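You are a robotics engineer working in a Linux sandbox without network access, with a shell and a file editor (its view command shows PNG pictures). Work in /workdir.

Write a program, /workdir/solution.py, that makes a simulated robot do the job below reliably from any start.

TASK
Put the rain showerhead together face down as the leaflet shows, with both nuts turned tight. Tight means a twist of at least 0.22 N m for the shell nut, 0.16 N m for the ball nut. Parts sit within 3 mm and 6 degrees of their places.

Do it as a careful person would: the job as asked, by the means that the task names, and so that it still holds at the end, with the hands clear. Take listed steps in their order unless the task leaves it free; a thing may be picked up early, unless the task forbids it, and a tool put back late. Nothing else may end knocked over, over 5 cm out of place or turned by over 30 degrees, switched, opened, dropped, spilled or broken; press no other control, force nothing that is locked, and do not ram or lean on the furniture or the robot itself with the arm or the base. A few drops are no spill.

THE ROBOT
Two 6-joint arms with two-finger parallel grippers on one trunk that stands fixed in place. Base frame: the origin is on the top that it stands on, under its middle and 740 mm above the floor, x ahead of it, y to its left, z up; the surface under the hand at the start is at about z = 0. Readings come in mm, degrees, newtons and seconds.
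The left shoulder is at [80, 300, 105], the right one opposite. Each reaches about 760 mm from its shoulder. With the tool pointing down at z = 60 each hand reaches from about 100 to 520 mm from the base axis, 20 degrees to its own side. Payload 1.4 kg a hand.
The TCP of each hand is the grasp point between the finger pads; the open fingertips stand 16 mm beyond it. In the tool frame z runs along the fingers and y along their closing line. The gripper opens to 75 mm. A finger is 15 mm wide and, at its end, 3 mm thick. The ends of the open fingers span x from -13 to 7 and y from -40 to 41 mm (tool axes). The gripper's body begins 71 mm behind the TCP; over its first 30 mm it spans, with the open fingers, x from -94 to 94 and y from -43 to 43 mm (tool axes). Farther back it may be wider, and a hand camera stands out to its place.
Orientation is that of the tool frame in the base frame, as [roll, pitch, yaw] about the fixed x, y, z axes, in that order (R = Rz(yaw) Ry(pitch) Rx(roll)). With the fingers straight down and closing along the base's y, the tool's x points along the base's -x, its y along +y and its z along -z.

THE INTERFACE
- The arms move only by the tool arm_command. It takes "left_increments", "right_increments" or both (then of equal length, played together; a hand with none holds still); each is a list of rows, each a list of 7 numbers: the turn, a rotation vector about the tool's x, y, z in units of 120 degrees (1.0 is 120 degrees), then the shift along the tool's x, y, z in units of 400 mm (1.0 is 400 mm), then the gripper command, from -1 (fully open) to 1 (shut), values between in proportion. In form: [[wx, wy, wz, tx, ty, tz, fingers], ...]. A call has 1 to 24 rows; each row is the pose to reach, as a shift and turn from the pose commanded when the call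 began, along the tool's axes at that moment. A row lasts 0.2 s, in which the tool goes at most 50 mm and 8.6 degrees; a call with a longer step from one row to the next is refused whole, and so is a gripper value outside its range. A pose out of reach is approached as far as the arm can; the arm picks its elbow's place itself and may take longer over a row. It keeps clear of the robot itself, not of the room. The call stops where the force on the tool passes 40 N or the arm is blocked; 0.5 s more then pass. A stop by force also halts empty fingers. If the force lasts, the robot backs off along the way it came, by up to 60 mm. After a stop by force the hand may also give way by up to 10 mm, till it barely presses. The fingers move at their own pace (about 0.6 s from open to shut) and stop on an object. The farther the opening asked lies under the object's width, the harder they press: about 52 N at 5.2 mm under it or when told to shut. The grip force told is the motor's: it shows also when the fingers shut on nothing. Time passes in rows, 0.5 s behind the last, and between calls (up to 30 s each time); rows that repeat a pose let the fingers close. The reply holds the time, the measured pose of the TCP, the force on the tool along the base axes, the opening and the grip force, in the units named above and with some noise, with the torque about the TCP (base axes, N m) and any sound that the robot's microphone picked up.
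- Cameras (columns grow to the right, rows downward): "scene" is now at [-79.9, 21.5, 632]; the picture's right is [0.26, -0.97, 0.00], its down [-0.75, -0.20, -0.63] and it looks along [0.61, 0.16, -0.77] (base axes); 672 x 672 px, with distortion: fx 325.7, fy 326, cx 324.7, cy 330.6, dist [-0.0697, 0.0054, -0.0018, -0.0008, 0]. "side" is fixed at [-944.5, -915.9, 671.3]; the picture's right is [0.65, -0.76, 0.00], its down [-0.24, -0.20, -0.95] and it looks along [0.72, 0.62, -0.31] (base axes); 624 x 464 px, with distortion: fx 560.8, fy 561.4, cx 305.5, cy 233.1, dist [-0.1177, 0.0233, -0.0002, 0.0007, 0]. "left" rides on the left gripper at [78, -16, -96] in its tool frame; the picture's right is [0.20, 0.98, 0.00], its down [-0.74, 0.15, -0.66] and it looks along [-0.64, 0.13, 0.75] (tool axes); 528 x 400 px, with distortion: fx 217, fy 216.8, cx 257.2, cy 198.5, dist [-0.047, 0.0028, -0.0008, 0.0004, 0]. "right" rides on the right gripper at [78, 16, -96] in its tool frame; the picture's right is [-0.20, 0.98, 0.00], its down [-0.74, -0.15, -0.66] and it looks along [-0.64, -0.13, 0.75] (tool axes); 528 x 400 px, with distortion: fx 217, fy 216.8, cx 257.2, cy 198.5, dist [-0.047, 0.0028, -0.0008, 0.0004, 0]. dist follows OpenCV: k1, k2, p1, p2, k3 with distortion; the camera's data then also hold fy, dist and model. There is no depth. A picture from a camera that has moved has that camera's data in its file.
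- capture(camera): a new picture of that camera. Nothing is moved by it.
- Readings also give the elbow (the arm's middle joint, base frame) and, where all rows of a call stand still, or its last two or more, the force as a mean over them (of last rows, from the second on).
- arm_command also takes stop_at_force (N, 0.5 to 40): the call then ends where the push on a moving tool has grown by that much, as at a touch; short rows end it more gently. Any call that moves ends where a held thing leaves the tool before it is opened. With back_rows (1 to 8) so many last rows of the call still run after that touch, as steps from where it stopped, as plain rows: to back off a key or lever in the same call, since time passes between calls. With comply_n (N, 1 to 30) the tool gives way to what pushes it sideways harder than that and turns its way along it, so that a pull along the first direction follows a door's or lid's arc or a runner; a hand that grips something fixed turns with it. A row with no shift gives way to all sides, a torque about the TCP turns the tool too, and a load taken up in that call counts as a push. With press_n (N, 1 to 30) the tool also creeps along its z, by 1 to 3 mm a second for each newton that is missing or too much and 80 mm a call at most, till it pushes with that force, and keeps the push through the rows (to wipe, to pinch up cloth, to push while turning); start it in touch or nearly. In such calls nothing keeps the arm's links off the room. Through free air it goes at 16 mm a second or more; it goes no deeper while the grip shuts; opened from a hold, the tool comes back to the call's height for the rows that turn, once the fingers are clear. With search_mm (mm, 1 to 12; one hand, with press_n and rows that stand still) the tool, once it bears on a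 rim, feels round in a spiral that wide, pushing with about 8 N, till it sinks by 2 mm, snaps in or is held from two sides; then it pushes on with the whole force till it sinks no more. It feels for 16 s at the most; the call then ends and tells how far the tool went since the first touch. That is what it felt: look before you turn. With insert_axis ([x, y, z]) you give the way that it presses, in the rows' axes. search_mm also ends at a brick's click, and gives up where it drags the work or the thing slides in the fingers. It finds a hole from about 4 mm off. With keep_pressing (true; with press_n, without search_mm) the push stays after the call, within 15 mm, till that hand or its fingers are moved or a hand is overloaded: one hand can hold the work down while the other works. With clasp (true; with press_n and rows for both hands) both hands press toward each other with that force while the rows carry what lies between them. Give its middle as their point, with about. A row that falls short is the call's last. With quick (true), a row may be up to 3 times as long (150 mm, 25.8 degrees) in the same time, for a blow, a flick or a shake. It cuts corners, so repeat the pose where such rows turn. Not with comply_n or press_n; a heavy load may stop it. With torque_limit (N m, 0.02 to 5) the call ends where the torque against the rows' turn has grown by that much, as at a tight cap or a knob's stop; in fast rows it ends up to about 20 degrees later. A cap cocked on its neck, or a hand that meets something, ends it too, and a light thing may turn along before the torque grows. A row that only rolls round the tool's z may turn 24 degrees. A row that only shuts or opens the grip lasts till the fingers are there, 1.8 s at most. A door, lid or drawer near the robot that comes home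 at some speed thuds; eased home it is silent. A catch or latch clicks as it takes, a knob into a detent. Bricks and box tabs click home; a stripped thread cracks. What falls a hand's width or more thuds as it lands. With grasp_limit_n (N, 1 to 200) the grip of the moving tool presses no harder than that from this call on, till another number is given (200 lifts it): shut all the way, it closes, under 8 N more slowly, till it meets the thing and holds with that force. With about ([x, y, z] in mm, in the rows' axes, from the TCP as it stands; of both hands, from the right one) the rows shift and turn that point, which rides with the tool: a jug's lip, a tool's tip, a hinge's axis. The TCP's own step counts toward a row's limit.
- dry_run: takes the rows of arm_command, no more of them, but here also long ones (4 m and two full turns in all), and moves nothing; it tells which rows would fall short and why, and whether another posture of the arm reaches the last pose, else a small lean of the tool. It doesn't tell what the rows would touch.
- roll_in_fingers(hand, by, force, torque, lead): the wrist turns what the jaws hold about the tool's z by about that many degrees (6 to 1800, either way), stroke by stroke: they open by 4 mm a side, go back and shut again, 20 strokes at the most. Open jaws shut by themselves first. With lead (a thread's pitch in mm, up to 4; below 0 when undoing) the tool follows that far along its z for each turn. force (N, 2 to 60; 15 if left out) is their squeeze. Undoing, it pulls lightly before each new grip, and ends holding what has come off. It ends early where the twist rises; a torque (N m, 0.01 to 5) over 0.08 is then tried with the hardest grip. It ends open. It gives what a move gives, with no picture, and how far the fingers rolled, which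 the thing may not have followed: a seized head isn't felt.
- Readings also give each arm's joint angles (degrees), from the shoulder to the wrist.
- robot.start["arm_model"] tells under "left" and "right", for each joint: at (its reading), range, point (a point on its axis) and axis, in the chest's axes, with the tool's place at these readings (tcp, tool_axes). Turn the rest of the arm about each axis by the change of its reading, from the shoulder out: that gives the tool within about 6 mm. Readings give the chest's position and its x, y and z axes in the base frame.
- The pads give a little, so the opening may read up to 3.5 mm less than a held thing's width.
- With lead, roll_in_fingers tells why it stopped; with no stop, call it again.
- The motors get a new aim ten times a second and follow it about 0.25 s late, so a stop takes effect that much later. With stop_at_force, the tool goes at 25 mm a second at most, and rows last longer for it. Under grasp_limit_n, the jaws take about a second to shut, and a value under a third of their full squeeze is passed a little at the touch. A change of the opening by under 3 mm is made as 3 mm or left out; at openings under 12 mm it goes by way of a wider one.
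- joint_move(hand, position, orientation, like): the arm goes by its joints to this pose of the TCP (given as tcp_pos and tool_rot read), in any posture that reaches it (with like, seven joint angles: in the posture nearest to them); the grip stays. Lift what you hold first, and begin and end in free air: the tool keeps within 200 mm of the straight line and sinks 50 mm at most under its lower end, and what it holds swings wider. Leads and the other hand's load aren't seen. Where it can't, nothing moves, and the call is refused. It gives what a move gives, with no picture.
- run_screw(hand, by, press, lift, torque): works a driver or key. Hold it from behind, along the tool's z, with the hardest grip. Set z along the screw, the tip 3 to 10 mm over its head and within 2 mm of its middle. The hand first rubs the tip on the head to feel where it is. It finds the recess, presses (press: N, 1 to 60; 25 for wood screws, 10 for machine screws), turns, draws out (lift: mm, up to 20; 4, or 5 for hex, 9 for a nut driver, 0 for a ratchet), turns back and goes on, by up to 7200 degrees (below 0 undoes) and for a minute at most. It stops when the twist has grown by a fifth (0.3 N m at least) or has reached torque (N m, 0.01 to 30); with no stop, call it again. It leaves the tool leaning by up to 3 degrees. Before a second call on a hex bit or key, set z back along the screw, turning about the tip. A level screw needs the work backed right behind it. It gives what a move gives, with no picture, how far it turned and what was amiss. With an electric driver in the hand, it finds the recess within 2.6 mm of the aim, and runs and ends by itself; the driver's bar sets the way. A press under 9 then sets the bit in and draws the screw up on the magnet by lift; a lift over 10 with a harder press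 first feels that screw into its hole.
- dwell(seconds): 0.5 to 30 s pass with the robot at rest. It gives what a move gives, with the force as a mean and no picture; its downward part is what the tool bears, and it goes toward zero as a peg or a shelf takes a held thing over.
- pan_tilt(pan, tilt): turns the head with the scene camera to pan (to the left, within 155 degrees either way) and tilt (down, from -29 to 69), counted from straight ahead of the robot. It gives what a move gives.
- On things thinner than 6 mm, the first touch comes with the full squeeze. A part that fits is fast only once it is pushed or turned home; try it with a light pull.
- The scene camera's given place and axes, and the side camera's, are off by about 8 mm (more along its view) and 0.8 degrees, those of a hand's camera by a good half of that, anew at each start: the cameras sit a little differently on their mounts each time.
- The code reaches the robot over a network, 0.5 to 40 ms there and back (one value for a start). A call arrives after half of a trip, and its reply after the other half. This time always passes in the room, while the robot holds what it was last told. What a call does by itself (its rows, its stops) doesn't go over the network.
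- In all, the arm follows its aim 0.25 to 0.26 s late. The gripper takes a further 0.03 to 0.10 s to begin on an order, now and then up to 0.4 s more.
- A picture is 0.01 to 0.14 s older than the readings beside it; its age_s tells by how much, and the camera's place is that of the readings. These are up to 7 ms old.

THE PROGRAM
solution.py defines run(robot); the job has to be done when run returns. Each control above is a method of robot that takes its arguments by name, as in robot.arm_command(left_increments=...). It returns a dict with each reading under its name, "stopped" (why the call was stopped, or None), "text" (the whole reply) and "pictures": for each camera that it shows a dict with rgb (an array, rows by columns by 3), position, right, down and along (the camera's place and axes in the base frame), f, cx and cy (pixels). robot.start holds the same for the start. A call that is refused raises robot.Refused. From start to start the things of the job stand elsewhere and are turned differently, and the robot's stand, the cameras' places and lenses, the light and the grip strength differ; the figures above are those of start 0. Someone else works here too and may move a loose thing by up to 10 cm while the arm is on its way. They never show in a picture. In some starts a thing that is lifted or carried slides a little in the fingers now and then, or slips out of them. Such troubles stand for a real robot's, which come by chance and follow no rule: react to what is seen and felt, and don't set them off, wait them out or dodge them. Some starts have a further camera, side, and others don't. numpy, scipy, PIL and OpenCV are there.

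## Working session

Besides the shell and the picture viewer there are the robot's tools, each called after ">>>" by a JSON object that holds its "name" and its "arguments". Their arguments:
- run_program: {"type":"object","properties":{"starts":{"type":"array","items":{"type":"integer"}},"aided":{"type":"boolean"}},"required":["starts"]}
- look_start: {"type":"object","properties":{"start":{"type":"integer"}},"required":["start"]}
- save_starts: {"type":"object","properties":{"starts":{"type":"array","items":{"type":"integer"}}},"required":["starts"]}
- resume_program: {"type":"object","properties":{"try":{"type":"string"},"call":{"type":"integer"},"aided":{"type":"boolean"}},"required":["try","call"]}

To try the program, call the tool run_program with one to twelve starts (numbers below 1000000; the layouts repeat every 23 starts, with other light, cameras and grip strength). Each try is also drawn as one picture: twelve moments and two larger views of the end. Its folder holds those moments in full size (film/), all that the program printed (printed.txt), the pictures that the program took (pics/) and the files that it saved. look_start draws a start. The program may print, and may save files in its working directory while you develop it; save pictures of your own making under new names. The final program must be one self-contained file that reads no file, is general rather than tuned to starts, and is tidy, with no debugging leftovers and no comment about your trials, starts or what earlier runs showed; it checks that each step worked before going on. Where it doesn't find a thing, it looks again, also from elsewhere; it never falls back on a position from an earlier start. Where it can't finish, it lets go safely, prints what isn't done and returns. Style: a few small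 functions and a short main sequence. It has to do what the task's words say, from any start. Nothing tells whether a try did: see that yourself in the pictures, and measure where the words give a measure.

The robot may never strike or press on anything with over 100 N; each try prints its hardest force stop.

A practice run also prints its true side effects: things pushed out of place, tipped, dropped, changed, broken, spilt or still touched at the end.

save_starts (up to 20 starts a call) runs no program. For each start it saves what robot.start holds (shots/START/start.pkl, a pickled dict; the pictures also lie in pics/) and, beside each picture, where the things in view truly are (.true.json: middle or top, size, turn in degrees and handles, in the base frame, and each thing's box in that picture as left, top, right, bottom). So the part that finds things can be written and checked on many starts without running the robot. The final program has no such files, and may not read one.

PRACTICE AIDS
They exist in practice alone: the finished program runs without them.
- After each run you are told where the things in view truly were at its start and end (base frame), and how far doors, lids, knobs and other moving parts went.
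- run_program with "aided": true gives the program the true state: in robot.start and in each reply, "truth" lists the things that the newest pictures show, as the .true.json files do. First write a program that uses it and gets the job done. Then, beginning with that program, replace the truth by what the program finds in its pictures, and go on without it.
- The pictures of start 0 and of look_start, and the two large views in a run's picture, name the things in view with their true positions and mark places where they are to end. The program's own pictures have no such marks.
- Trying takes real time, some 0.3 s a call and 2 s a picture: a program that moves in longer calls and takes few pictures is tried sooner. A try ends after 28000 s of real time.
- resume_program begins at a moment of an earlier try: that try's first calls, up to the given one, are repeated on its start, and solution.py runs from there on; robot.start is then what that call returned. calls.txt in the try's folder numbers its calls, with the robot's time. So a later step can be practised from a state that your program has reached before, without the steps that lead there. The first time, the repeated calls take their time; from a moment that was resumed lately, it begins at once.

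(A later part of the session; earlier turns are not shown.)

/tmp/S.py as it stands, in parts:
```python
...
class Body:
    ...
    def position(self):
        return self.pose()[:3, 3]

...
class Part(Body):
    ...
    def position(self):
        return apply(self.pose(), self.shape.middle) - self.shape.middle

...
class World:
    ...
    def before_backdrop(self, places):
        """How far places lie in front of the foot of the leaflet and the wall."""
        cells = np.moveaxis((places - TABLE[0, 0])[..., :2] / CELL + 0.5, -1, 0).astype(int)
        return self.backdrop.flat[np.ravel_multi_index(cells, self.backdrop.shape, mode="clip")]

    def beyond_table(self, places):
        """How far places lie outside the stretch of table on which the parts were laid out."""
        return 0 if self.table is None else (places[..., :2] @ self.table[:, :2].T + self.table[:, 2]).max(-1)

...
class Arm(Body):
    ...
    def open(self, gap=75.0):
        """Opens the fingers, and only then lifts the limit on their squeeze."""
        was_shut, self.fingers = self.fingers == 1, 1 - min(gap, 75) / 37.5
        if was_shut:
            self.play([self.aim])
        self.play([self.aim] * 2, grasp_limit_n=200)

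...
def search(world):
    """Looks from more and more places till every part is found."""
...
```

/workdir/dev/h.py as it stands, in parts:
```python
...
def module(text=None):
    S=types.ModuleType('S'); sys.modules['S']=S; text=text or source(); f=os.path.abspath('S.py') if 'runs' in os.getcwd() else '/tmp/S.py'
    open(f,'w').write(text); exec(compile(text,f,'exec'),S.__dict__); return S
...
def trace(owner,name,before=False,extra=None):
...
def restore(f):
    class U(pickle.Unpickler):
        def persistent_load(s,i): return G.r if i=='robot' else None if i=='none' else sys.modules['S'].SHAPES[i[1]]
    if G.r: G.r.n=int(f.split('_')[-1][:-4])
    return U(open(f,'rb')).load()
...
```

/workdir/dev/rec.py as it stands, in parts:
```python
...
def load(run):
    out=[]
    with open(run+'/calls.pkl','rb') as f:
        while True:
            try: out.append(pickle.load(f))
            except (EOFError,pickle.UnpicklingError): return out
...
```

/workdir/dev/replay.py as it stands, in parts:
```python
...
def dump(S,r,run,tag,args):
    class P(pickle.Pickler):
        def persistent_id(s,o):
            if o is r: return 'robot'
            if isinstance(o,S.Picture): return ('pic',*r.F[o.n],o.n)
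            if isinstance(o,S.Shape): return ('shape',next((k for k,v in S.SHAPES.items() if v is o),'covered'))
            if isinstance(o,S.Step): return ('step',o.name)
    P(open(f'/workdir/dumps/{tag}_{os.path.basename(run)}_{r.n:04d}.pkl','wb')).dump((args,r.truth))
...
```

View /workdir/m1.png

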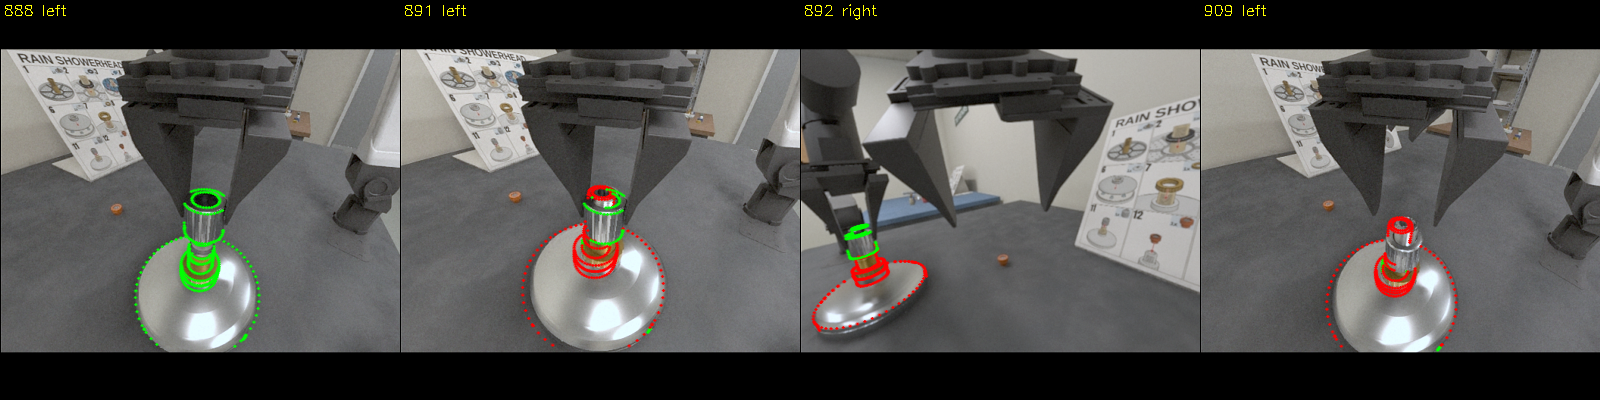

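```bash
cd /workdir/dev
cat > weak.py <<'E'
"accepted fits by evidence against surprise; and how the main part of the work is seen"
import sys,re,glob,pickle,numpy as np,collections
from rec import load
R=[]
for f in sorted(sum([glob.glob(f'/workdir/runs/{a}_*/trace.txt') for a in sys.argv[1:]],[])):
    F=collections.defaultdict(list)
    for e in load(f[:-10]):
        if e['name']=='seen': F[e['n']].append([(d[0],d[1],len(d[3]),d[4]) for d in e['data']])
    step=''
    for l in open(f):
        if 'CHECKPOINT' in l and 'dump' not in l: step=l.split(None,4)[-1].strip()
        m=re.search(r' look ([LRS]) (.*)',l)
        if not m: continue
        n=int(l[:4]); toks=m.group(2).split(); d=next((d for d in F[n] if len(d)==len(toks) and f'{d[0][3]:.2f}' in toks[0]),None)
        if d: R.append((f[14:-10],n,m.group(1),step,[(x[0],t[0]!='#',x[2],x[3],float(t.split('/')[1])) for x,t in zip(d,toks)]))
pickle.dump(R,open('weak.pkl','wb')); print(len(R))
E
time python weak.py 052 053 054 056
python - <<'E'
import pickle,numpy as np,collections
R=pickle.load(open('/workdir/dev/weak.pkl','rb'))
A=[(r[0],r[1],r[2],r[3],i,*x) for r in R for i,x in enumerate(r[4]) if x[1]]
print(len(A))
for base,k in((.3,2),(.3,1),(.35,2),(.35,1),(.4,1)):
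    B=[a for a in A if (a[8]-base)*a[7]*k<a[9]]
    print(base,k,len(B),collections.Counter(a[5] for a in B).most_common())
for a in [a for a in A if (a[8]-.3)*a[7]*1<a[9] and a[4]==0][:60]: print(*a[:8],round(a[8],2),a[9])
E
```

```text
11496
44210
0.3 2 88 [('nozzle pad', 48), ('face plate', 17), ('jet ring', 11), ('ball joint', 6), ('flow limiter', 4), ('ball seat', 1), ('spreader disc', 1)]
0.3 1 382 [('nozzle pad', 192), ('face plate', 79), ('jet ring', 63), ('ball joint', 21), ('flow limiter', 9), ('inlet strainer', 7), ('spreader disc', 5), ('ball seat', 3), ('back shell', 2), ('ball nut', 1)]
0.35 2 148 [('nozzle pad', 66), ('face plate', 32), ('jet ring', 25), ('ball joint', 9), ('flow limiter', 7), ('spreader disc', 5), ('inlet strainer', 3), ('ball seat', 1)]
0.35 1 525 [('nozzle pad', 235), ('face plate', 124), ('jet ring', 98), ('ball joint', 26), ('flow limiter', 15), ('spreader disc', 10), ('inlet strainer', 9), ('back shell', 4), ('ball seat', 3), ('ball nut', 1)]
0.4 1 739 [('nozzle pad', 294), ('face plate', 205), ('jet ring', 148), ('ball joint', 35), ('flow limiter', 19), ('spreader disc', 11), ('back shell', 11), ('inlet strainer', 10), ('ball seat', 3), ('ball nut', 2), ('shell nut', 1)]
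052_start26 884 R flow limiter 0 ball joint True 44 0.54 12.0
052_start26 1149 R ball nut 0 face plate True 14 0.57 4.0
052_start42 586 L back shell 0 face plate True 42 0.53 10.0
052_start42 663 R shell nut 0 face plate True 33 0.55 12.0
052_start64 819 R ball joint 0 face plate True 33 0.46 6.0
052_start64 1029 R inlet strainer 0 face plate True 14 0.59 6.0
052_start65 1077 R inlet strainer 0 face plate True 14 0.58 9.0
052_start66 660 L back shell 0 face plate True 20 0.54 5.0
052_start66 704 R shell nut 0 face plate True 35 0.7 22.0
052_start67 667 L back shell 0 face plate True 24 0.47 11.0
052_start67 1050 R ball nut 0 face plate True 23 0.48 6.0
052_start68 660 L back shell 0 face plate True 21 0.46 4.0
052_start68 713 R shell nut 0 face plate True 38 0.74 20.0
052_start71 1063 R ball nut 0 face plate True 14 0.49 3.0
052_start71 1087 L inlet strainer 0 face plate True 14 0.64 5.0
052_start72 565 L shell nut 0 ball joint True 21 0.52 11.0
053_start73 663 R shell nut 0 face plate True 33 0.69 25.0
053_start73 928 R ball nut 0 face plate True 15 0.7 7.0
053_start74 874 R ball nut 0 face plate True 21 0.69 9.0
053_start76 682 R shell nut 0 face plate True 30 0.75 15.0
053_start77 388 L nozzle pad 0 face plate True 15 0.44 10.0
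053_start77 862 L ball joint 0 face plate True 31 0.58 10.0
053_start77 1038 R inlet strainer 0 face plate True 14 0.54 10.0
053_start77 1053 R inlet strainer 0 face plate True 14 0.55 4.0
053_start78 928 R ball nut 0 face plate True 28 0.69 16.0
053_start78 945 L ball nut 0 face plate True 28 0.56 12.0
053_start78 946 R ball nut 0 face plate True 27 0.67 19.0
053_start79 612 R shell nut 0 face plate True 30 0.78 23.0
053_start79 620 R shell nut 0 face plate True 42 0.54 10.0
053_start79 856 R ball nut 0 face plate True 31 0.62 16.0
054_start1001 779 R ball joint 0 face plate True 29 0.54 8.0
054_start1001 907 R ball nut 0 face plate True 14 0.6 13.0
054_start1002 698 L shell nut 0 face plate True 44 0.47 10.0
054_start1002 1001 R ball nut 0 face plate True 14 0.63 6.0
054_start80 667 R shell nut 0 face plate True 36 0.77 17.0
054_start80 938 L ball nut 0 face plate True 16 0.59 5.0
054_start80 1017 L ball nut 0 face plate True 14 0.52 9.0
054_start81 819 L ball nut 0 face plate True 18 0.71 16.0
054_start81 820 R ball nut 0 face plate True 33 0.52 9.0
054_start81 828 R ball nut 0 face plate True 17 0.57 8.0
054_start82 946 L ball nut 0 face plate True 18 0.57 9.0
054_start82 955 R ball nut 0 face plate True 16 0.58 9.0
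054_start84 713 L back shell 0 face plate True 22 0.68 20.0
054_start85 461 R stem seal 0 ball joint True 25 0.58 8.0
054_start85 907 R ball nut 0 face plate True 32 0.79 25.0
054_start86 565 R shell nut 0 face plate True 46 0.54 13.0
054_start86 789 R ball joint 0 face plate True 33 0.48 12.0
054_start86 829 R ball nut 0 face plate True 27 0.45 6.0
054_start86 961 R inlet strainer 0 face plate True 14 0.55 12.0
054_start86 988 R inlet strainer 0 face plate True 14 0.54 5.0
054_start87 586 L back shell 0 nozzle pad True 27 0.6 11.0
054_start87 637 R shell nut 0 face plate True 35 0.77 23.0
054_start87 874 R ball joint 0 face plate True 32 0.42 4.0
054_start88 584 L back shell 0 face plate True 19 0.54 10.0
054_start88 647 R shell nut 0 face plate True 43 0.5 9.0
054_start88 655 R shell nut 0 face plate True 37 0.7 18.0
054_start88 939 R ball seat 0 face plate True 21 0.58 11.0
054_start88 940 L ball seat 0 face plate True 31 0.59 10.0
054_start88 1167 R inlet strainer 0 face plate True 14 0.45 5.0
056_start89 647 L back shell 0 face plate True 52 0.48 12.0
real	0m5.764s
user	0m5.662s
sys	0m0.132s
```

```bash
cd /workdir/dev; python - <<'E'
import pickle,numpy as np,collections
R=pickle.load(open('/workdir/dev/weak.pkl','rb'))
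main=lambda s:{'jet ring':'face plate','nozzle pad':'face plate','spreader disc':'face plate','stem seal':'spreader disc','back shell':'spreader disc'}.get(s,'back shell')
C=collections.defaultdict(collections.Counter); M=collections.defaultdict(list); ex=[]
for a,b in zip(R,R[1:]):
    if a[0]==b[0] and b[1]==a[1]+1 and {a[2],b[2]}=={'L','R'}:
        st=[]
        for k,r in enumerate((a,b)):
            x=[x for x in r[4] if x[0]==main(a[3])]; other=any(y[1] for y in r[4] if y[0]!=main(a[3]))
            st.append(('-' if not x else 'Y' if x[0][1] else 'n')+('' if x and x[0][1] else '+' if other else ''))
            if x: M[a[3],k].append(x[0][2:4])
        C[a[3]][' '.join(st)]+=1
        if 'Y' not in st or 'n' in ''.join(st) and main(a[3])=='back shell': ex.append((a[0],a[1],a[3],[[(x[0][:1]+x[0].split()[1][:3],int(x[1]),x[2],round(float(x[3]),2),int(x[4])) for x in r[4] if x[0]==main(a[3])] for r in(a,b)]))
for s,c in C.items(): print(s,dict(c),[np.percentile(M[s,k],[5,50],axis=0).round(2).tolist() for k in(0,1)])
print(len(ex))
for e in ex[:50]: print(*e)
E
```

```text
jet ring {'Y Y': 268, 'Y n': 13} [[[286.0, 0.59], [351.0, 0.75]], [[252.0, 0.44], [357.0, 0.67]]]
nozzle pad {'Y Y': 973, 'Y n+': 10, 'n+ n': 1, 'n n': 1, 'n Y': 1} [[[104.0, 0.53], [236.0, 0.68]], [[131.5, 0.52], [226.0, 0.69]]]
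spreader disc {'Y Y': 197, 'n+ Y': 3, '-+ Y': 1} [[[33.0, 0.48], [77.0, 0.63]], [[74.0, 0.59], [144.0, 0.73]]]
stem seal {'Y Y': 244} [[[203.0, 0.76], [248.0, 0.83]], [[238.0, 0.78], [268.0, 0.85]]]
back shell {'Y n+': 49, 'n+ n+': 19, '-+ -+': 37, 'Y Y': 23, '-+ n+': 46, '-+ -': 3, '- n+': 8, 'n Y': 1, 'n n+': 3, '- -+': 1, 'n+ Y': 5} [[[14.0, 0.44], [24.0, 0.82]], [[40.65, 0.46], [157.5, 0.78]]]
shell nut {'Y Y': 197, 'n Y': 3} [[[106.95, 0.52], [132.0, 0.65]], [[136.0, 0.68], [160.0, 0.8]]]
flow limiter {'Y Y': 198} [[[101.0, 0.53], [110.0, 0.65]], [[111.0, 0.65], [124.0, 0.82]]]
ball seat {'Y Y': 164, 'n n+': 1, 'n+ n+': 1, 'n+ Y': 3} [[[100.4, 0.52], [110.0, 0.66]], [[111.0, 0.64], [124.0, 0.83]]]
ball joint {'Y Y': 162, 'n+ Y': 2} [[[88.0, 0.51], [103.0, 0.64]], [[113.0, 0.74], [132.0, 0.84]]]
ball nut {'Y Y': 212, 'n+ Y': 23, 'n Y': 2, 'n+ n+': 4} [[[90.0, 0.39], [104.0, 0.61]], [[114.0, 0.73], [131.0, 0.84]]]
inlet strainer {'Y Y': 166, 'n+ Y': 1} [[[89.3, 0.5], [99.0, 0.62]], [[114.0, 0.74], [131.0, 0.84]]]
159
052_start26 646 back shell [[('sdis', 0, 21, 0.77, 3)], [('sdis', 0, 41, 0.54, 24)]]
052_start26 654 back shell [[], []]
052_start26 1148 ball nut [[('bshe', 0, 118, 0.55, 42)], [('bshe', 1, 134, 0.83, 2)]]
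052_start42 598 back shell [[], [('sdis', 0, 154, 0.78, 5)]]
052_start42 601 back shell [[], [('sdis', 0, 48, 0.37, 18)]]
052_start42 609 back shell [[], []]
052_start42 1008 ball nut [[('bshe', 0, 118, 0.32, 7)], [('bshe', 1, 134, 0.83, 3)]]
052_start64 567 back shell [[], []]
052_start64 1007 ball nut [[('bshe', 0, 118, 0.47, 12)], [('bshe', 1, 133, 0.94, 4)]]
052_start65 616 back shell [[], [('sdis', 0, 230, 0.78, 1)]]
052_start65 622 back shell [[], [('sdis', 0, 157, 0.77, 1)]]
052_start65 625 back shell [[], [('sdis', 0, 48, 0.72, 26)]]
052_start65 633 back shell [[], []]
052_start65 1056 ball nut [[('bshe', 0, 117, 0.45, 61)], [('bshe', 1, 134, 0.85, 3)]]
052_start66 665 back shell [[('sdis', 0, 22, 0.4, 3)], [('sdis', 0, 110, 0.83, 4)]]
052_start66 668 back shell [[], [('sdis', 0, 34, 0.51, 0)]]
052_start66 676 back shell [[], []]
052_start67 654 back shell [[], [('sdis', 0, 235, 0.75, 3)]]
052_start67 663 back shell [[], [('sdis', 0, 198, 0.73, 3)]]
052_start67 667 back shell [[], [('sdis', 0, 232, 0.77, 2)]]
052_start67 671 back shell [[], [('sdis', 0, 151, 0.73, 2)]]
052_start67 674 back shell [[], [('sdis', 0, 43, 0.62, 40)]]
052_start67 682 back shell [[], []]
052_start67 1136 ball nut [[('bshe', 0, 100, 0.45, 6)], [('bshe', 1, 134, 0.82, 2)]]
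052_start68 677 back shell [[], []]
052_start68 1060 ball nut [[('bshe', 0, 117, 0.35, 6)], [('bshe', 1, 133, 0.82, 8)]]
052_start69 566 back shell [[], [('sdis', 0, 227, 0.8, 1)]]
052_start69 575 back shell [[], [('sdis', 0, 157, 0.82, 1)]]
052_start69 578 back shell [[], [('sdis', 0, 48, 0.7, 17)]]
052_start69 586 back shell [[], []]
052_start69 971 ball nut [[('bshe', 0, 117, 0.59, 30)], [('bshe', 1, 132, 0.84, 3)]]
052_start70 608 back shell [[], [('sdis', 0, 228, 0.66, 1)]]
052_start70 614 back shell [[], [('sdis', 0, 150, 0.63, 1)]]
052_start70 617 back shell [[], [('sdis', 0, 46, 0.36, 21)]]
052_start70 625 back shell [[], []]
052_start70 772 shell nut [[('bshe', 0, 115, 0.67, 41)], [('bshe', 1, 136, 0.71, 7)]]
052_start71 622 back shell [[], [('sdis', 0, 135, 0.84, 2)]]
052_start71 625 back shell [[], [('sdis', 0, 48, 0.59, 10)]]
052_start71 633 back shell [[], []]
052_start71 775 shell nut [[('bshe', 0, 111, 0.47, 30)], [('bshe', 1, 137, 0.8, 1)]]
052_start71 1062 ball nut [[('bshe', 0, 115, 0.4, 18)], [('bshe', 1, 134, 0.93, 6)]]
052_start72 549 back shell [[('sdis', 0, 28, 0.91, 1)], [('sdis', 0, 42, 0.46, 19)]]
052_start72 557 back shell [[], []]
052_start72 945 ball nut [[('bshe', 0, 118, 0.36, 8)], [('bshe', 1, 133, 0.91, 1)]]
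053_start73 623 back shell [[], [('sdis', 0, 149, 0.79, 3)]]
053_start73 626 back shell [[], [('sdis', 0, 48, 0.69, 1)]]
053_start73 634 back shell [[], []]
053_start74 576 back shell [[('sdis', 0, 18, 0.81, 1)], [('sdis', 0, 237, 0.84, 1)]]
053_start74 582 back shell [[], [('sdis', 0, 150, 0.85, 2)]]
053_start74 585 back shell [[], [('sdis', 0, 45, 0.6, 8)]]
```

```bash
cd /workdir/dev; python - <<'E'
import pickle,numpy as np,collections
R=pickle.load(open('/workdir/dev/weak.pkl','rb'))
main=lambda s:'face plate' if s in('jet ring','nozzle pad','spreader disc','stem seal','back shell') else 'back shell'
C=collections.defaultdict(collections.Counter); M=collections.defaultdict(list); ex=[]
for a,b in zip(R,R[1:]):
    if a[0]==b[0] and b[1]==a[1]+1 and {a[2],b[2]}=={'L','R'}:
        st=[]
        for k,r in enumerate((a,b)):
            x=[x for x in r[4] if x[0]==main(a[3])]; other=any(y[1] for y in r[4] if y[0]!=main(a[3]))
            st.append(('-' if not x else 'Y' if x[0][1] else 'n')+('' if x and x[0][1] else '+' if other else ''))
            if x: M[a[3],k].append(x[0][2:4])
        C[a[3]][' '.join(st)]+=1
        if 'Y' not in st: ex.append((a[0],a[1],a[3],[[(x[0][:1]+x[0].split()[1][:3],int(x[1]),x[2],round(float(x[3]),2),int(x[4])) for x in r[4][:3]] for r in(a,b)]))
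for s,c in C.items(): print(s,dict(c),[np.percentile(M[s,k],[5,50],axis=0).round(2).tolist() for k in(0,1)])
print(len(ex))
for e in ex[:20]: print(*e)
C=collections.defaultdict(collections.Counter)
for r in R:
    if r[3] in('shell nut','ball nut') and len(r[4])>1 and r[4][0][0]==r[3]: C[r[3]][tuple(x[1] for x in r[4] if x[0] in(r[3],'back shell'))]+=1; M[r[3],'s']+=[x[2:5] for x in r[4] if x[0]=='back shell']; M[r[3],'n'].append(r[4][0][2:5])
for s,c in C.items(): print(s,dict(c),[np.percentile(M[s,k],[2,50,98],axis=0).round(2).tolist() for k in'sn'])
E
```

```text
jet ring {'Y Y': 268, 'Y n': 13} [[[286.0, 0.59], [351.0, 0.75]], [[252.0, 0.44], [357.0, 0.67]]]
nozzle pad {'Y Y': 973, 'Y n+': 10, 'n+ n': 1, 'n n': 1, 'n Y': 1} [[[104.0, 0.53], [236.0, 0.68]], [[131.5, 0.52], [226.0, 0.69]]]
spreader disc {'Y Y': 197, 'n+ Y': 3, '-+ Y': 1} [[[33.0, 0.48], [77.0, 0.63]], [[74.0, 0.59], [144.0, 0.73]]]
stem seal {'Y Y': 243, 'n+ Y': 1} [[[111.0, 0.56], [139.0, 0.67]], [[103.0, 0.6], [116.0, 0.72]]]
back shell {'n+ Y': 7, 'Y Y': 158, '-+ Y': 14, 'Y n': 3, 'n Y': 10, '- Y': 3} [[[17.85, 0.39], [55.0, 0.59]], [[49.0, 0.53], [62.0, 0.74]]]
shell nut {'Y Y': 197, 'n Y': 3} [[[106.95, 0.52], [132.0, 0.65]], [[136.0, 0.68], [160.0, 0.8]]]
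flow limiter {'Y Y': 198} [[[101.0, 0.53], [110.0, 0.65]], [[111.0, 0.65], [124.0, 0.82]]]
ball seat {'Y Y': 164, 'n n+': 1, 'n+ n+': 1, 'n+ Y': 3} [[[100.4, 0.52], [110.0, 0.66]], [[111.0, 0.64], [124.0, 0.83]]]
ball joint {'Y Y': 162, 'n+ Y': 2} [[[88.0, 0.51], [103.0, 0.64]], [[113.0, 0.74], [132.0, 0.84]]]
ball nut {'Y Y': 212, 'n+ Y': 23, 'n Y': 2, 'n+ n+': 4} [[[90.0, 0.39], [104.0, 0.61]], [[114.0, 0.73], [131.0, 0.84]]]
inlet strainer {'Y Y': 166, 'n+ Y': 1} [[[89.3, 0.5], [99.0, 0.62]], [[114.0, 0.74], [131.0, 0.84]]]
8
054_start83 992 ball seat [[('fpla', 0, 55, 0.3, 19), ('bshe', 0, 104, 0.23, 2), ('snut', 0, 92, 0.22, 5)], [('fpla', 0, 33, 0.27, 1), ('bshe', 0, 122, 0.26, 4), ('snut', 0, 96, 0.33, 1)]]
054_start83 993 ball seat [[('fpla', 0, 33, 0.27, 1), ('bshe', 0, 122, 0.26, 4), ('snut', 0, 96, 0.33, 1)], [('fpla', 0, 54, 0.46, 6), ('bshe', 0, 104, 0.26, 17), ('snut', 1, 92, 0.67, 12)]]
056_start94 891 ball nut [[('fpla', 1, 14, 0.46, 17), ('bshe', 0, 108, 0.3, 4), ('snut', 0, 87, 0.34, 1)], [('fpla', 0, 32, 0.62, 43), ('bshe', 0, 135, 0.77, 53), ('snut', 0, 96, 0.7, 58)]]
056_start94 896 ball nut [[('fpla', 1, 14, 0.46, 1), ('bshe', 0, 107, 0.27, 5), ('snut', 0, 87, 0.33, 1)], [('fpla', 0, 17, 0.28, 20), ('bshe', 0, 135, 0.69, 62), ('snut', 0, 95, 0.71, 66)]]
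056_start94 901 ball nut [[('fpla', 1, 22, 0.75, 1), ('bshe', 0, 107, 0.29, 6), ('snut', 0, 88, 0.29, 4)], [('fpla', 0, 18, 0.28, 28), ('bshe', 0, 133, 0.75, 58), ('snut', 0, 95, 0.73, 60)]]
056_start94 909 ball nut [[('fpla', 1, 21, 0.51, 1), ('bshe', 0, 102, 0.31, 15), ('snut', 0, 85, 0.34, 7)], [('fpla', 0, 19, 0.37, 8), ('bshe', 0, 133, 0.78, 39), ('snut', 0, 96, 0.72, 34)]]
056_start98 235 nozzle pad [[('fpla', 0, 173, 0.3, 16), ('jrin', 1, 50, 0.48, 19)], [('fpla', 0, 158, 0.55, 48), ('jrin', 0, 39, 0.25, 22), ('npad', 0, 40, 0.3, 3)]]
056_start98 240 nozzle pad [[('fpla', 0, 320, 0.18, 4), ('jrin', 0, 48, 0.41, 32)], [('fpla', 0, 145, 0.46, 38), ('jrin', 0, 39, 0.39, 17), ('npad', 0, 34, 0.33, 1)]]
shell nut {(True, True): 320} [[[104.0, 0.5, 0.0], [111.0, 0.65, 3.0], [114.62, 0.76, 8.62]], [[89.0, 0.72, 0.0], [91.0, 0.83, 1.0], [103.0, 0.9, 2.0]]]
ball nut {(True, True): 234} [[[94.0, 0.47, 1.0], [105.0, 0.63, 3.0], [116.0, 0.71, 9.34]], [[91.0, 0.58, 0.0], [95.0, 0.74, 1.0], [96.0, 0.84, 7.0]]]
```

```bash
cd /workdir/dev; ./T 056_98 222 262 200 | head -50; echo; ./T 054_83 980 1005 200 | head -30
```

```text
 222 265 look L bajoin:0.85/0 faplat:0.91/3
 222 265 look L nopad:0.96/0
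 224 267 look L nopad:0.90/0
 226 270 dip L [318. 156.9 25.6] [0. 0. 16.] = -0.78 [1] [-1. -1.2 0.1] [-3.6 1.2 0.6] 
 227 272 shut L 6 [1] 12.00 7.00
 227 272 take_hold = L [11]
 229 273 load 0.98/1/52 [0.2 0.2 -0.1 -0.2 -0.1 -0.3]
 232 278 travel L [187.6 -20. 54.7] [3] [1.7 1. -2.6]
 234 281 travel R [389.5 -131.8 105.3] [2] [1. -1.4 -0.8]
 234 281 watch R 9 [2] [119.1 -254.9 131.8]
 235 281 look L #faplat:0.30/16 jering:0.48/19
 235 281 load 0.47/6/52 #0.43/2/52 0.53/5/22 [-0.4 -0.6 -0.2 0.8 -0. 0.4]
 236 281 look R #faplat:0.55/48 #jering:0.25/22/c0.7 #nopad:0.30/3
 236 281 >insert L nozzle_pad 240
 240 286 look L #faplat:0.18/4 #jering:0.41/32
 240 286 load 0.47/1/49 0.47/2/49 #0.46/1/49 [-0.1 -0.2 0.1 -0.3 0.1 0.1]
 241 286 look R #faplat:0.46/38 #jering:0.39/17/c0.7 #nopad:0.33/1
 242 286 look L faplat:0.60/5 jering:0.78/2
 242 286 load 0.52/1/51 0.51/1/51 #0.51/0/51 [-0.1 -0.2 0. -0.3 0.1 0. ]
 243 286 look R faplat:0.65/5 jering:0.68/1 #nopad:0.39/2
 248 293 dip L [183.2 -34.3 33.8] [-0.5 0. 25.2] 8 = -1.56 [1] [-1.7 -0.6 -0. ] [0. 4.2 3.6] nozzle pad: est [182.7 -33.5 16.8] tilt 0.7 true [181 -33 18] y-133 t3
 250 296 press L [183.2 -34.3 33.8] [-0.5 0. 25.2] 6 = -2.63 [2] [-2.5 -0.3 -0.1] nozzle pad: est [182.7 -33.7 16.1] tilt 0.6 true [181 -33 17] y-134 t7
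 251 296 look L faplat:0.64/1 jering:0.70/3
 251 296 load 0.66/19/35 0.66/20/35 0.69/20/35 [0. 0. 0. 0. 0. 0.]
 252 296 look R faplat:0.69/2 jering:0.77/0 nopad:0.84/16
 254 297 look L faplat:0.73/2 jering:0.72/1
 254 297 load 0.70/18/50 0.73/18/50 0.73/16/50 [0. 0. 0. 0. 0. 0.]
 255 297 look R faplat:0.63/1 jering:0.81/0 nopad:0.80/2
 259 302 dip L [184.3 -31.7 33.2] [-0.5 0.1 24.8] 8 = -1.15 [1] [-1.1 0.6 -0.3] [-2.8 4.2 3.8] nozzle pad: est [182.8 -35. 17.2] tilt 0.3 true [181 -35 18] y-137 t5
 261 305 press L [184.3 -31.7 33.2] [-0.5 0.1 24.8] 6 = -1.32 [2] [-0.9 0.8 -0.5] nozzle pad: est [182.7 -35.2 17.5] tilt 0.4 true [181 -35 18] y-138 t6
 262 305 look L faplat:0.74/1 jering:0.72/1
 262 305 load 0.62/13/50 0.73/9/50 [-1. -1.2 -1.3 -4.3 -0.6 2.5]


 981 981 look R
 981 981 look R baseat:0.82/1
 983 983 look R baseat:0.81/1
 984 984 dip R [77.8 -67.7 17.5] [2.9 0. 16. ] = -0.01 [1] [-0.1 -0. 0.4] [-1.8 -1.9 1. ] 
 985 987 shut R 10 [1] 24.80 14.10
 985 987 take_hold = R [12]
 987 988 load 0.75/1/62 [0.5 -0.8 0.2 0.4 -0.2 -0. ]
 989 992 travel R [231.6 -0.1 112.4] [2] [0.7 0.9 2.3]
 991 995 travel L [391.8 138. 130.1] [2] [1.7 1. 0.5]
 991 995 watch L 80 [2] [118.8 254.3 160.9]
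 992 995 look R #faplat:0.30/19 #bashel:0.23/2 #shnut:0.22/5/c0.3 #fllimi:0.23/9/c0.0
 992 995 load 0.78/2/62 [0.2 -0.3 0.1 -0.7 -0.6 -0. ]
 993 995 look L #faplat:0.27/1 #bashel:0.26/4 #shnut:0.33/1/c0.6 #fllimi:0.49/1/c0.2 baseat:0.72/2
 994 995 look R #faplat:0.46/6 #bashel:0.26/17 shnut:0.67/12 #fllimi:0.27/3
 994 995 load 0.73/0/63 [0. -0.1 -0. -0.3 -0.1 -0. ]
 995 995 look L faplat:0.60/7 bashel:0.82/2 shnut:0.85/1 fllimi:0.67/2 baseat:0.75/2
 995 995 >insert R ball_seat 340
 997 998 look R faplat:0.56/2 bashel:0.77/1 shnut:0.67/1 #fllimi:0.16/2/c0.4
 997 998 load 0.61/0/63 0.57/0/63 0.58/0/63 [0.1 -0. 0. -0.1 0. 0.1]
 998 998 look L faplat:0.66/3 bashel:0.85/1 shnut:0.87/0 #fllimi:0.69/64/c0.3 baseat:0.70/3
```

```bash
cd /workdir/dev; python see.py 056_start94 974:all 1516:all 1522:all 1536:all
```

```text
(no output)
```

View /workdir/m1.png

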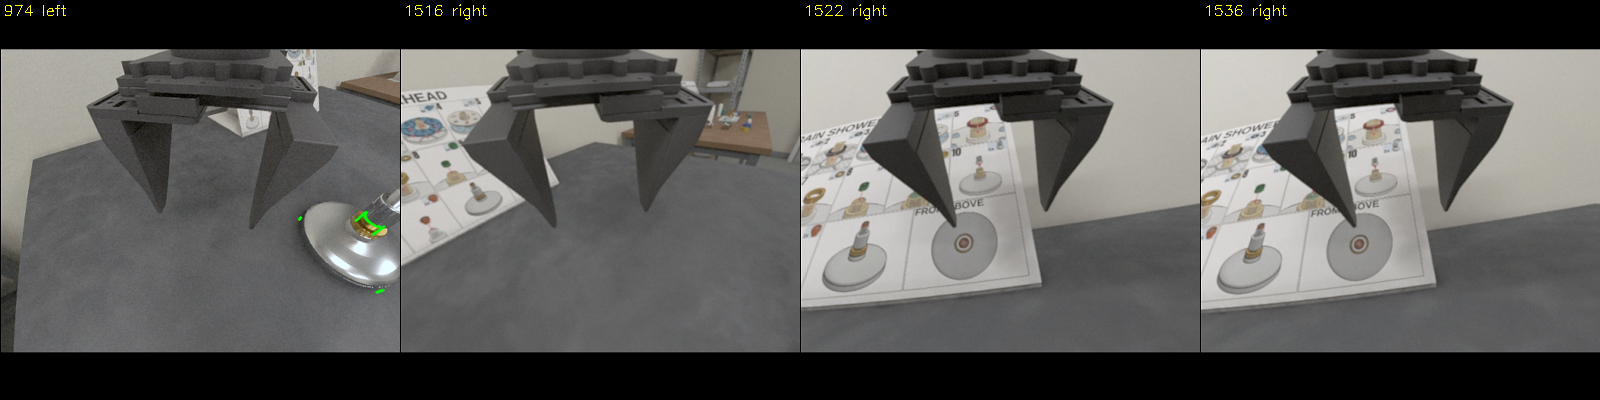

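```bash
cd /workdir/dev; python - <<'E'
from h import *
S=module(); w=restore('/workdir/runs/056_start94/ck_860.pkl')
print(w.before_backdrop(np.array([[666,-406.6,0],[666,-413,0],[249,-120,0]])), w.beyond_table(np.array([[666,-406.6,0]])))
import glob
o=[]
for d in sorted(glob.glob('/workdir/runs/05[2346]_*')):
    f=sorted(glob.glob(d+'/ck_*.pkl'),key=lambda f:int(f.split('_')[-1][:-4]))
    if len(f)<2: continue
    w=restore(f[1]); o.append(min((round(float(w.before_backdrop(p.position()))),p.name) for p in w.parts if p.known))
print(sorted(o)[:12])
E
cat replay.py; cat refeed.py
```

```text
[  6.    6.7 364. ] [62.1]
[(34, 'ball joint'), (36, 'ball joint'), (36, 'flow limiter'), (36, 'flow limiter'), (38, 'ball seat'), (42, 'ball seat'), (48, 'ball joint'), (51, 'nozzle pad'), (52, 'ball joint'), (52, 'nozzle pad'), (53, 'ball joint'), (54, 'ball seat')]
"replays a recorded run offline with its own code; dumps the world at each call of the named functions. usage: replay.py RUN_startS fn [fn..]"
import sys; sys.path.insert(0,'/workdir/dev')
from h import *
from rec import load
class End(BaseException): pass
def frames(run):
    L=[e for e in load(run) if e['name']=='capture']; F=sorted(glob.glob(run+'/pics/*.png'),key=lambda f:int(os.path.basename(f).split('_')[0]))[-len(L):]
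    return {e['n']:(f,next(iter(e['data']['reply']['pictures'].values()))) for e,f in zip(L,F)}
class Replay:
    class Refused(Exception): pass
    def __init__(r,run):
        L=load(run); r.start=L[0]['data']; r.C={e['n']:e for e in L if isinstance(e['data'],dict) and 'reply' in e['data']}; r.F=frames(run); r.n=0; r.truth=None
    def __getattr__(r,name):
        def call(**k):
            r.n+=1
            if r.n>max(r.C): raise End
            if r.n not in r.C: raise r.Refused('replayed')
            e=r.C[r.n]
            if e['name']!=name: print('diverged',r.n,name,e['name']); raise End
            rep=dict(e['data']['reply']); r.truth=rep.get('truth') or r.truth
            if name=='capture': rep['pictures']={k['camera']:dict(r.F[r.n][1],rgb=cv2.imread(r.F[r.n][0])[...,::-1],n=r.n)}
            return rep
        return call
def dump(S,r,run,tag,args):
    class P(pickle.Pickler):
        def persistent_id(s,o):
            if o is r: return 'robot'
            if isinstance(o,S.Picture): return ('pic',*r.F[o.n],o.n)
            if isinstance(o,S.Shape): return ('shape',next((k for k,v in S.SHAPES.items() if v is o),'covered'))
            if isinstance(o,S.Step): return ('step',o.name)
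    P(open(f'/workdir/dumps/{tag}_{os.path.basename(run)}_{r.n:04d}.pkl','wb')).dump((args,r.truth))
def undump(f):
    S=sys.modules['S']
    class U(pickle.Unpickler):
        def persistent_load(s,i):
            if i=='robot': return None
            if i[0]=='pic': p=S.Picture(dict(i[2],rgb=cv2.imread(i[1])[...,::-1])); p.n=i[3]; return p
            return next(t for t in S.STEPS if t.name==i[1]) if i[0]=='step' else S.SHAPES.get(i[1]) or S.face_plate(True)
    return U(open(f,'rb')).load()
if __name__=='__main__':
    os.makedirs('/workdir/dumps',exist_ok=True); run='/workdir/runs/'+sys.argv[1]; S=module(open(run+'/S.py').read()); r=Replay(run); S.print=lambda *a:0
    init=S.Picture.__init__
    def pi(s,d): init(s,d); s.n=d['n']
    S.Picture.__init__=pi
    for name in sys.argv[2:]:
        def w(*a,fn=getattr(S,name),name=name):
            if any(os.environ.get('ONLY','') in getattr(getattr(k,'load',None) or k,'name','') for k in a):
                dump(S,r,run,name,a)
                if os.environ.get('FIRST'): raise End
            return fn(*a)
        setattr(S,name,w)
    try: S.run(r)
    except End: pass
    print(sys.argv[1],r.n,'of',max(r.C))
"feeds recorded moves and pictures from a part's first check_load on to the current code"
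from replay import *
S=module()
class Feed:
    def __init__(r,run,n,w): r.L=[e for e in load(run) if e['n']>n and isinstance(e['data'],dict) and 'reply' in e['data'] and e['name']!='dry_run']; r.F=frames(run); r.w=w
    def advance(r):
        while r.L[0]['name']!='capture':
            rep=r.L.pop(0)['data']['reply']
            for a in r.w.arms: a.read(rep)
        return [e['data']['args'].get('camera') for e in r.L[:2]]
    def capture(r,camera):
        e=r.L.pop(0); r.n=e['n']; r.truth=e['data']['reply']['truth']; f,d=r.F[r.n]; return dict(pictures={camera:dict(d,rgb=cv2.imread(f)[...,::-1])})
def go(f,looks=4):
    (arm,),_=undump(f); w=arm.world; p=arm.load; run=f.split('load_')[1][:-9]; r=Feed('/workdir/runs/'+run,int(f[-8:-4]),w); out=[]
    for a in w.arms: a.robot=r
    p.squash=S.SOFTNESS.get(p.name,0)*arm.squeeze; S.check_load(arm)
    while r.advance()==[arm.hand,S.other_arm(arm).hand] and S.grips(arm,p) and len(out)<looks:
        if not out: w.plate.loosen([0,0,0,0,0,12])
        S.look_at_work(arm,[1,.3,.7,1.5][min(len(out),3)]); t,pl=([t for t in r.truth if t['name']==n][0] for n in(p.name,'face plate'))
        e=S.apply(p.pose(),p.shape.middle)-S.apply(w.plate.pose(),S.UP*p.position()[2])*[1,1,0]-(t['centre']-np.array(pl['centre'])*[1,1,0])
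        out.append((e@S.unit(arm.pose()[:3,0]*[1,1,0]),e[2],S.tilt(p.pose()),t['tilt'],180-S.tilt(arm.pose())))
    return run,out
if __name__=='__main__':
    exec(os.environ.get('DO',''),vars(S)); E=[]
    for f in sorted(glob.glob('/workdir/dumps/jet/check_load*')):
        run,out=go(f); E+=[o for o in out[:2] if o[4]<20]
        if '-v' in sys.argv and out: print(run,f'lean {out[0][4]:.0f}',' | '.join(f'x{x:5.1f} z{z:5.1f} t{t:3.0f}/{tt:2d}' for x,z,t,tt,_ in out))
    np.set_printoptions(precision=2); print(len(E),np.mean(E,0),np.std(E,0))
```

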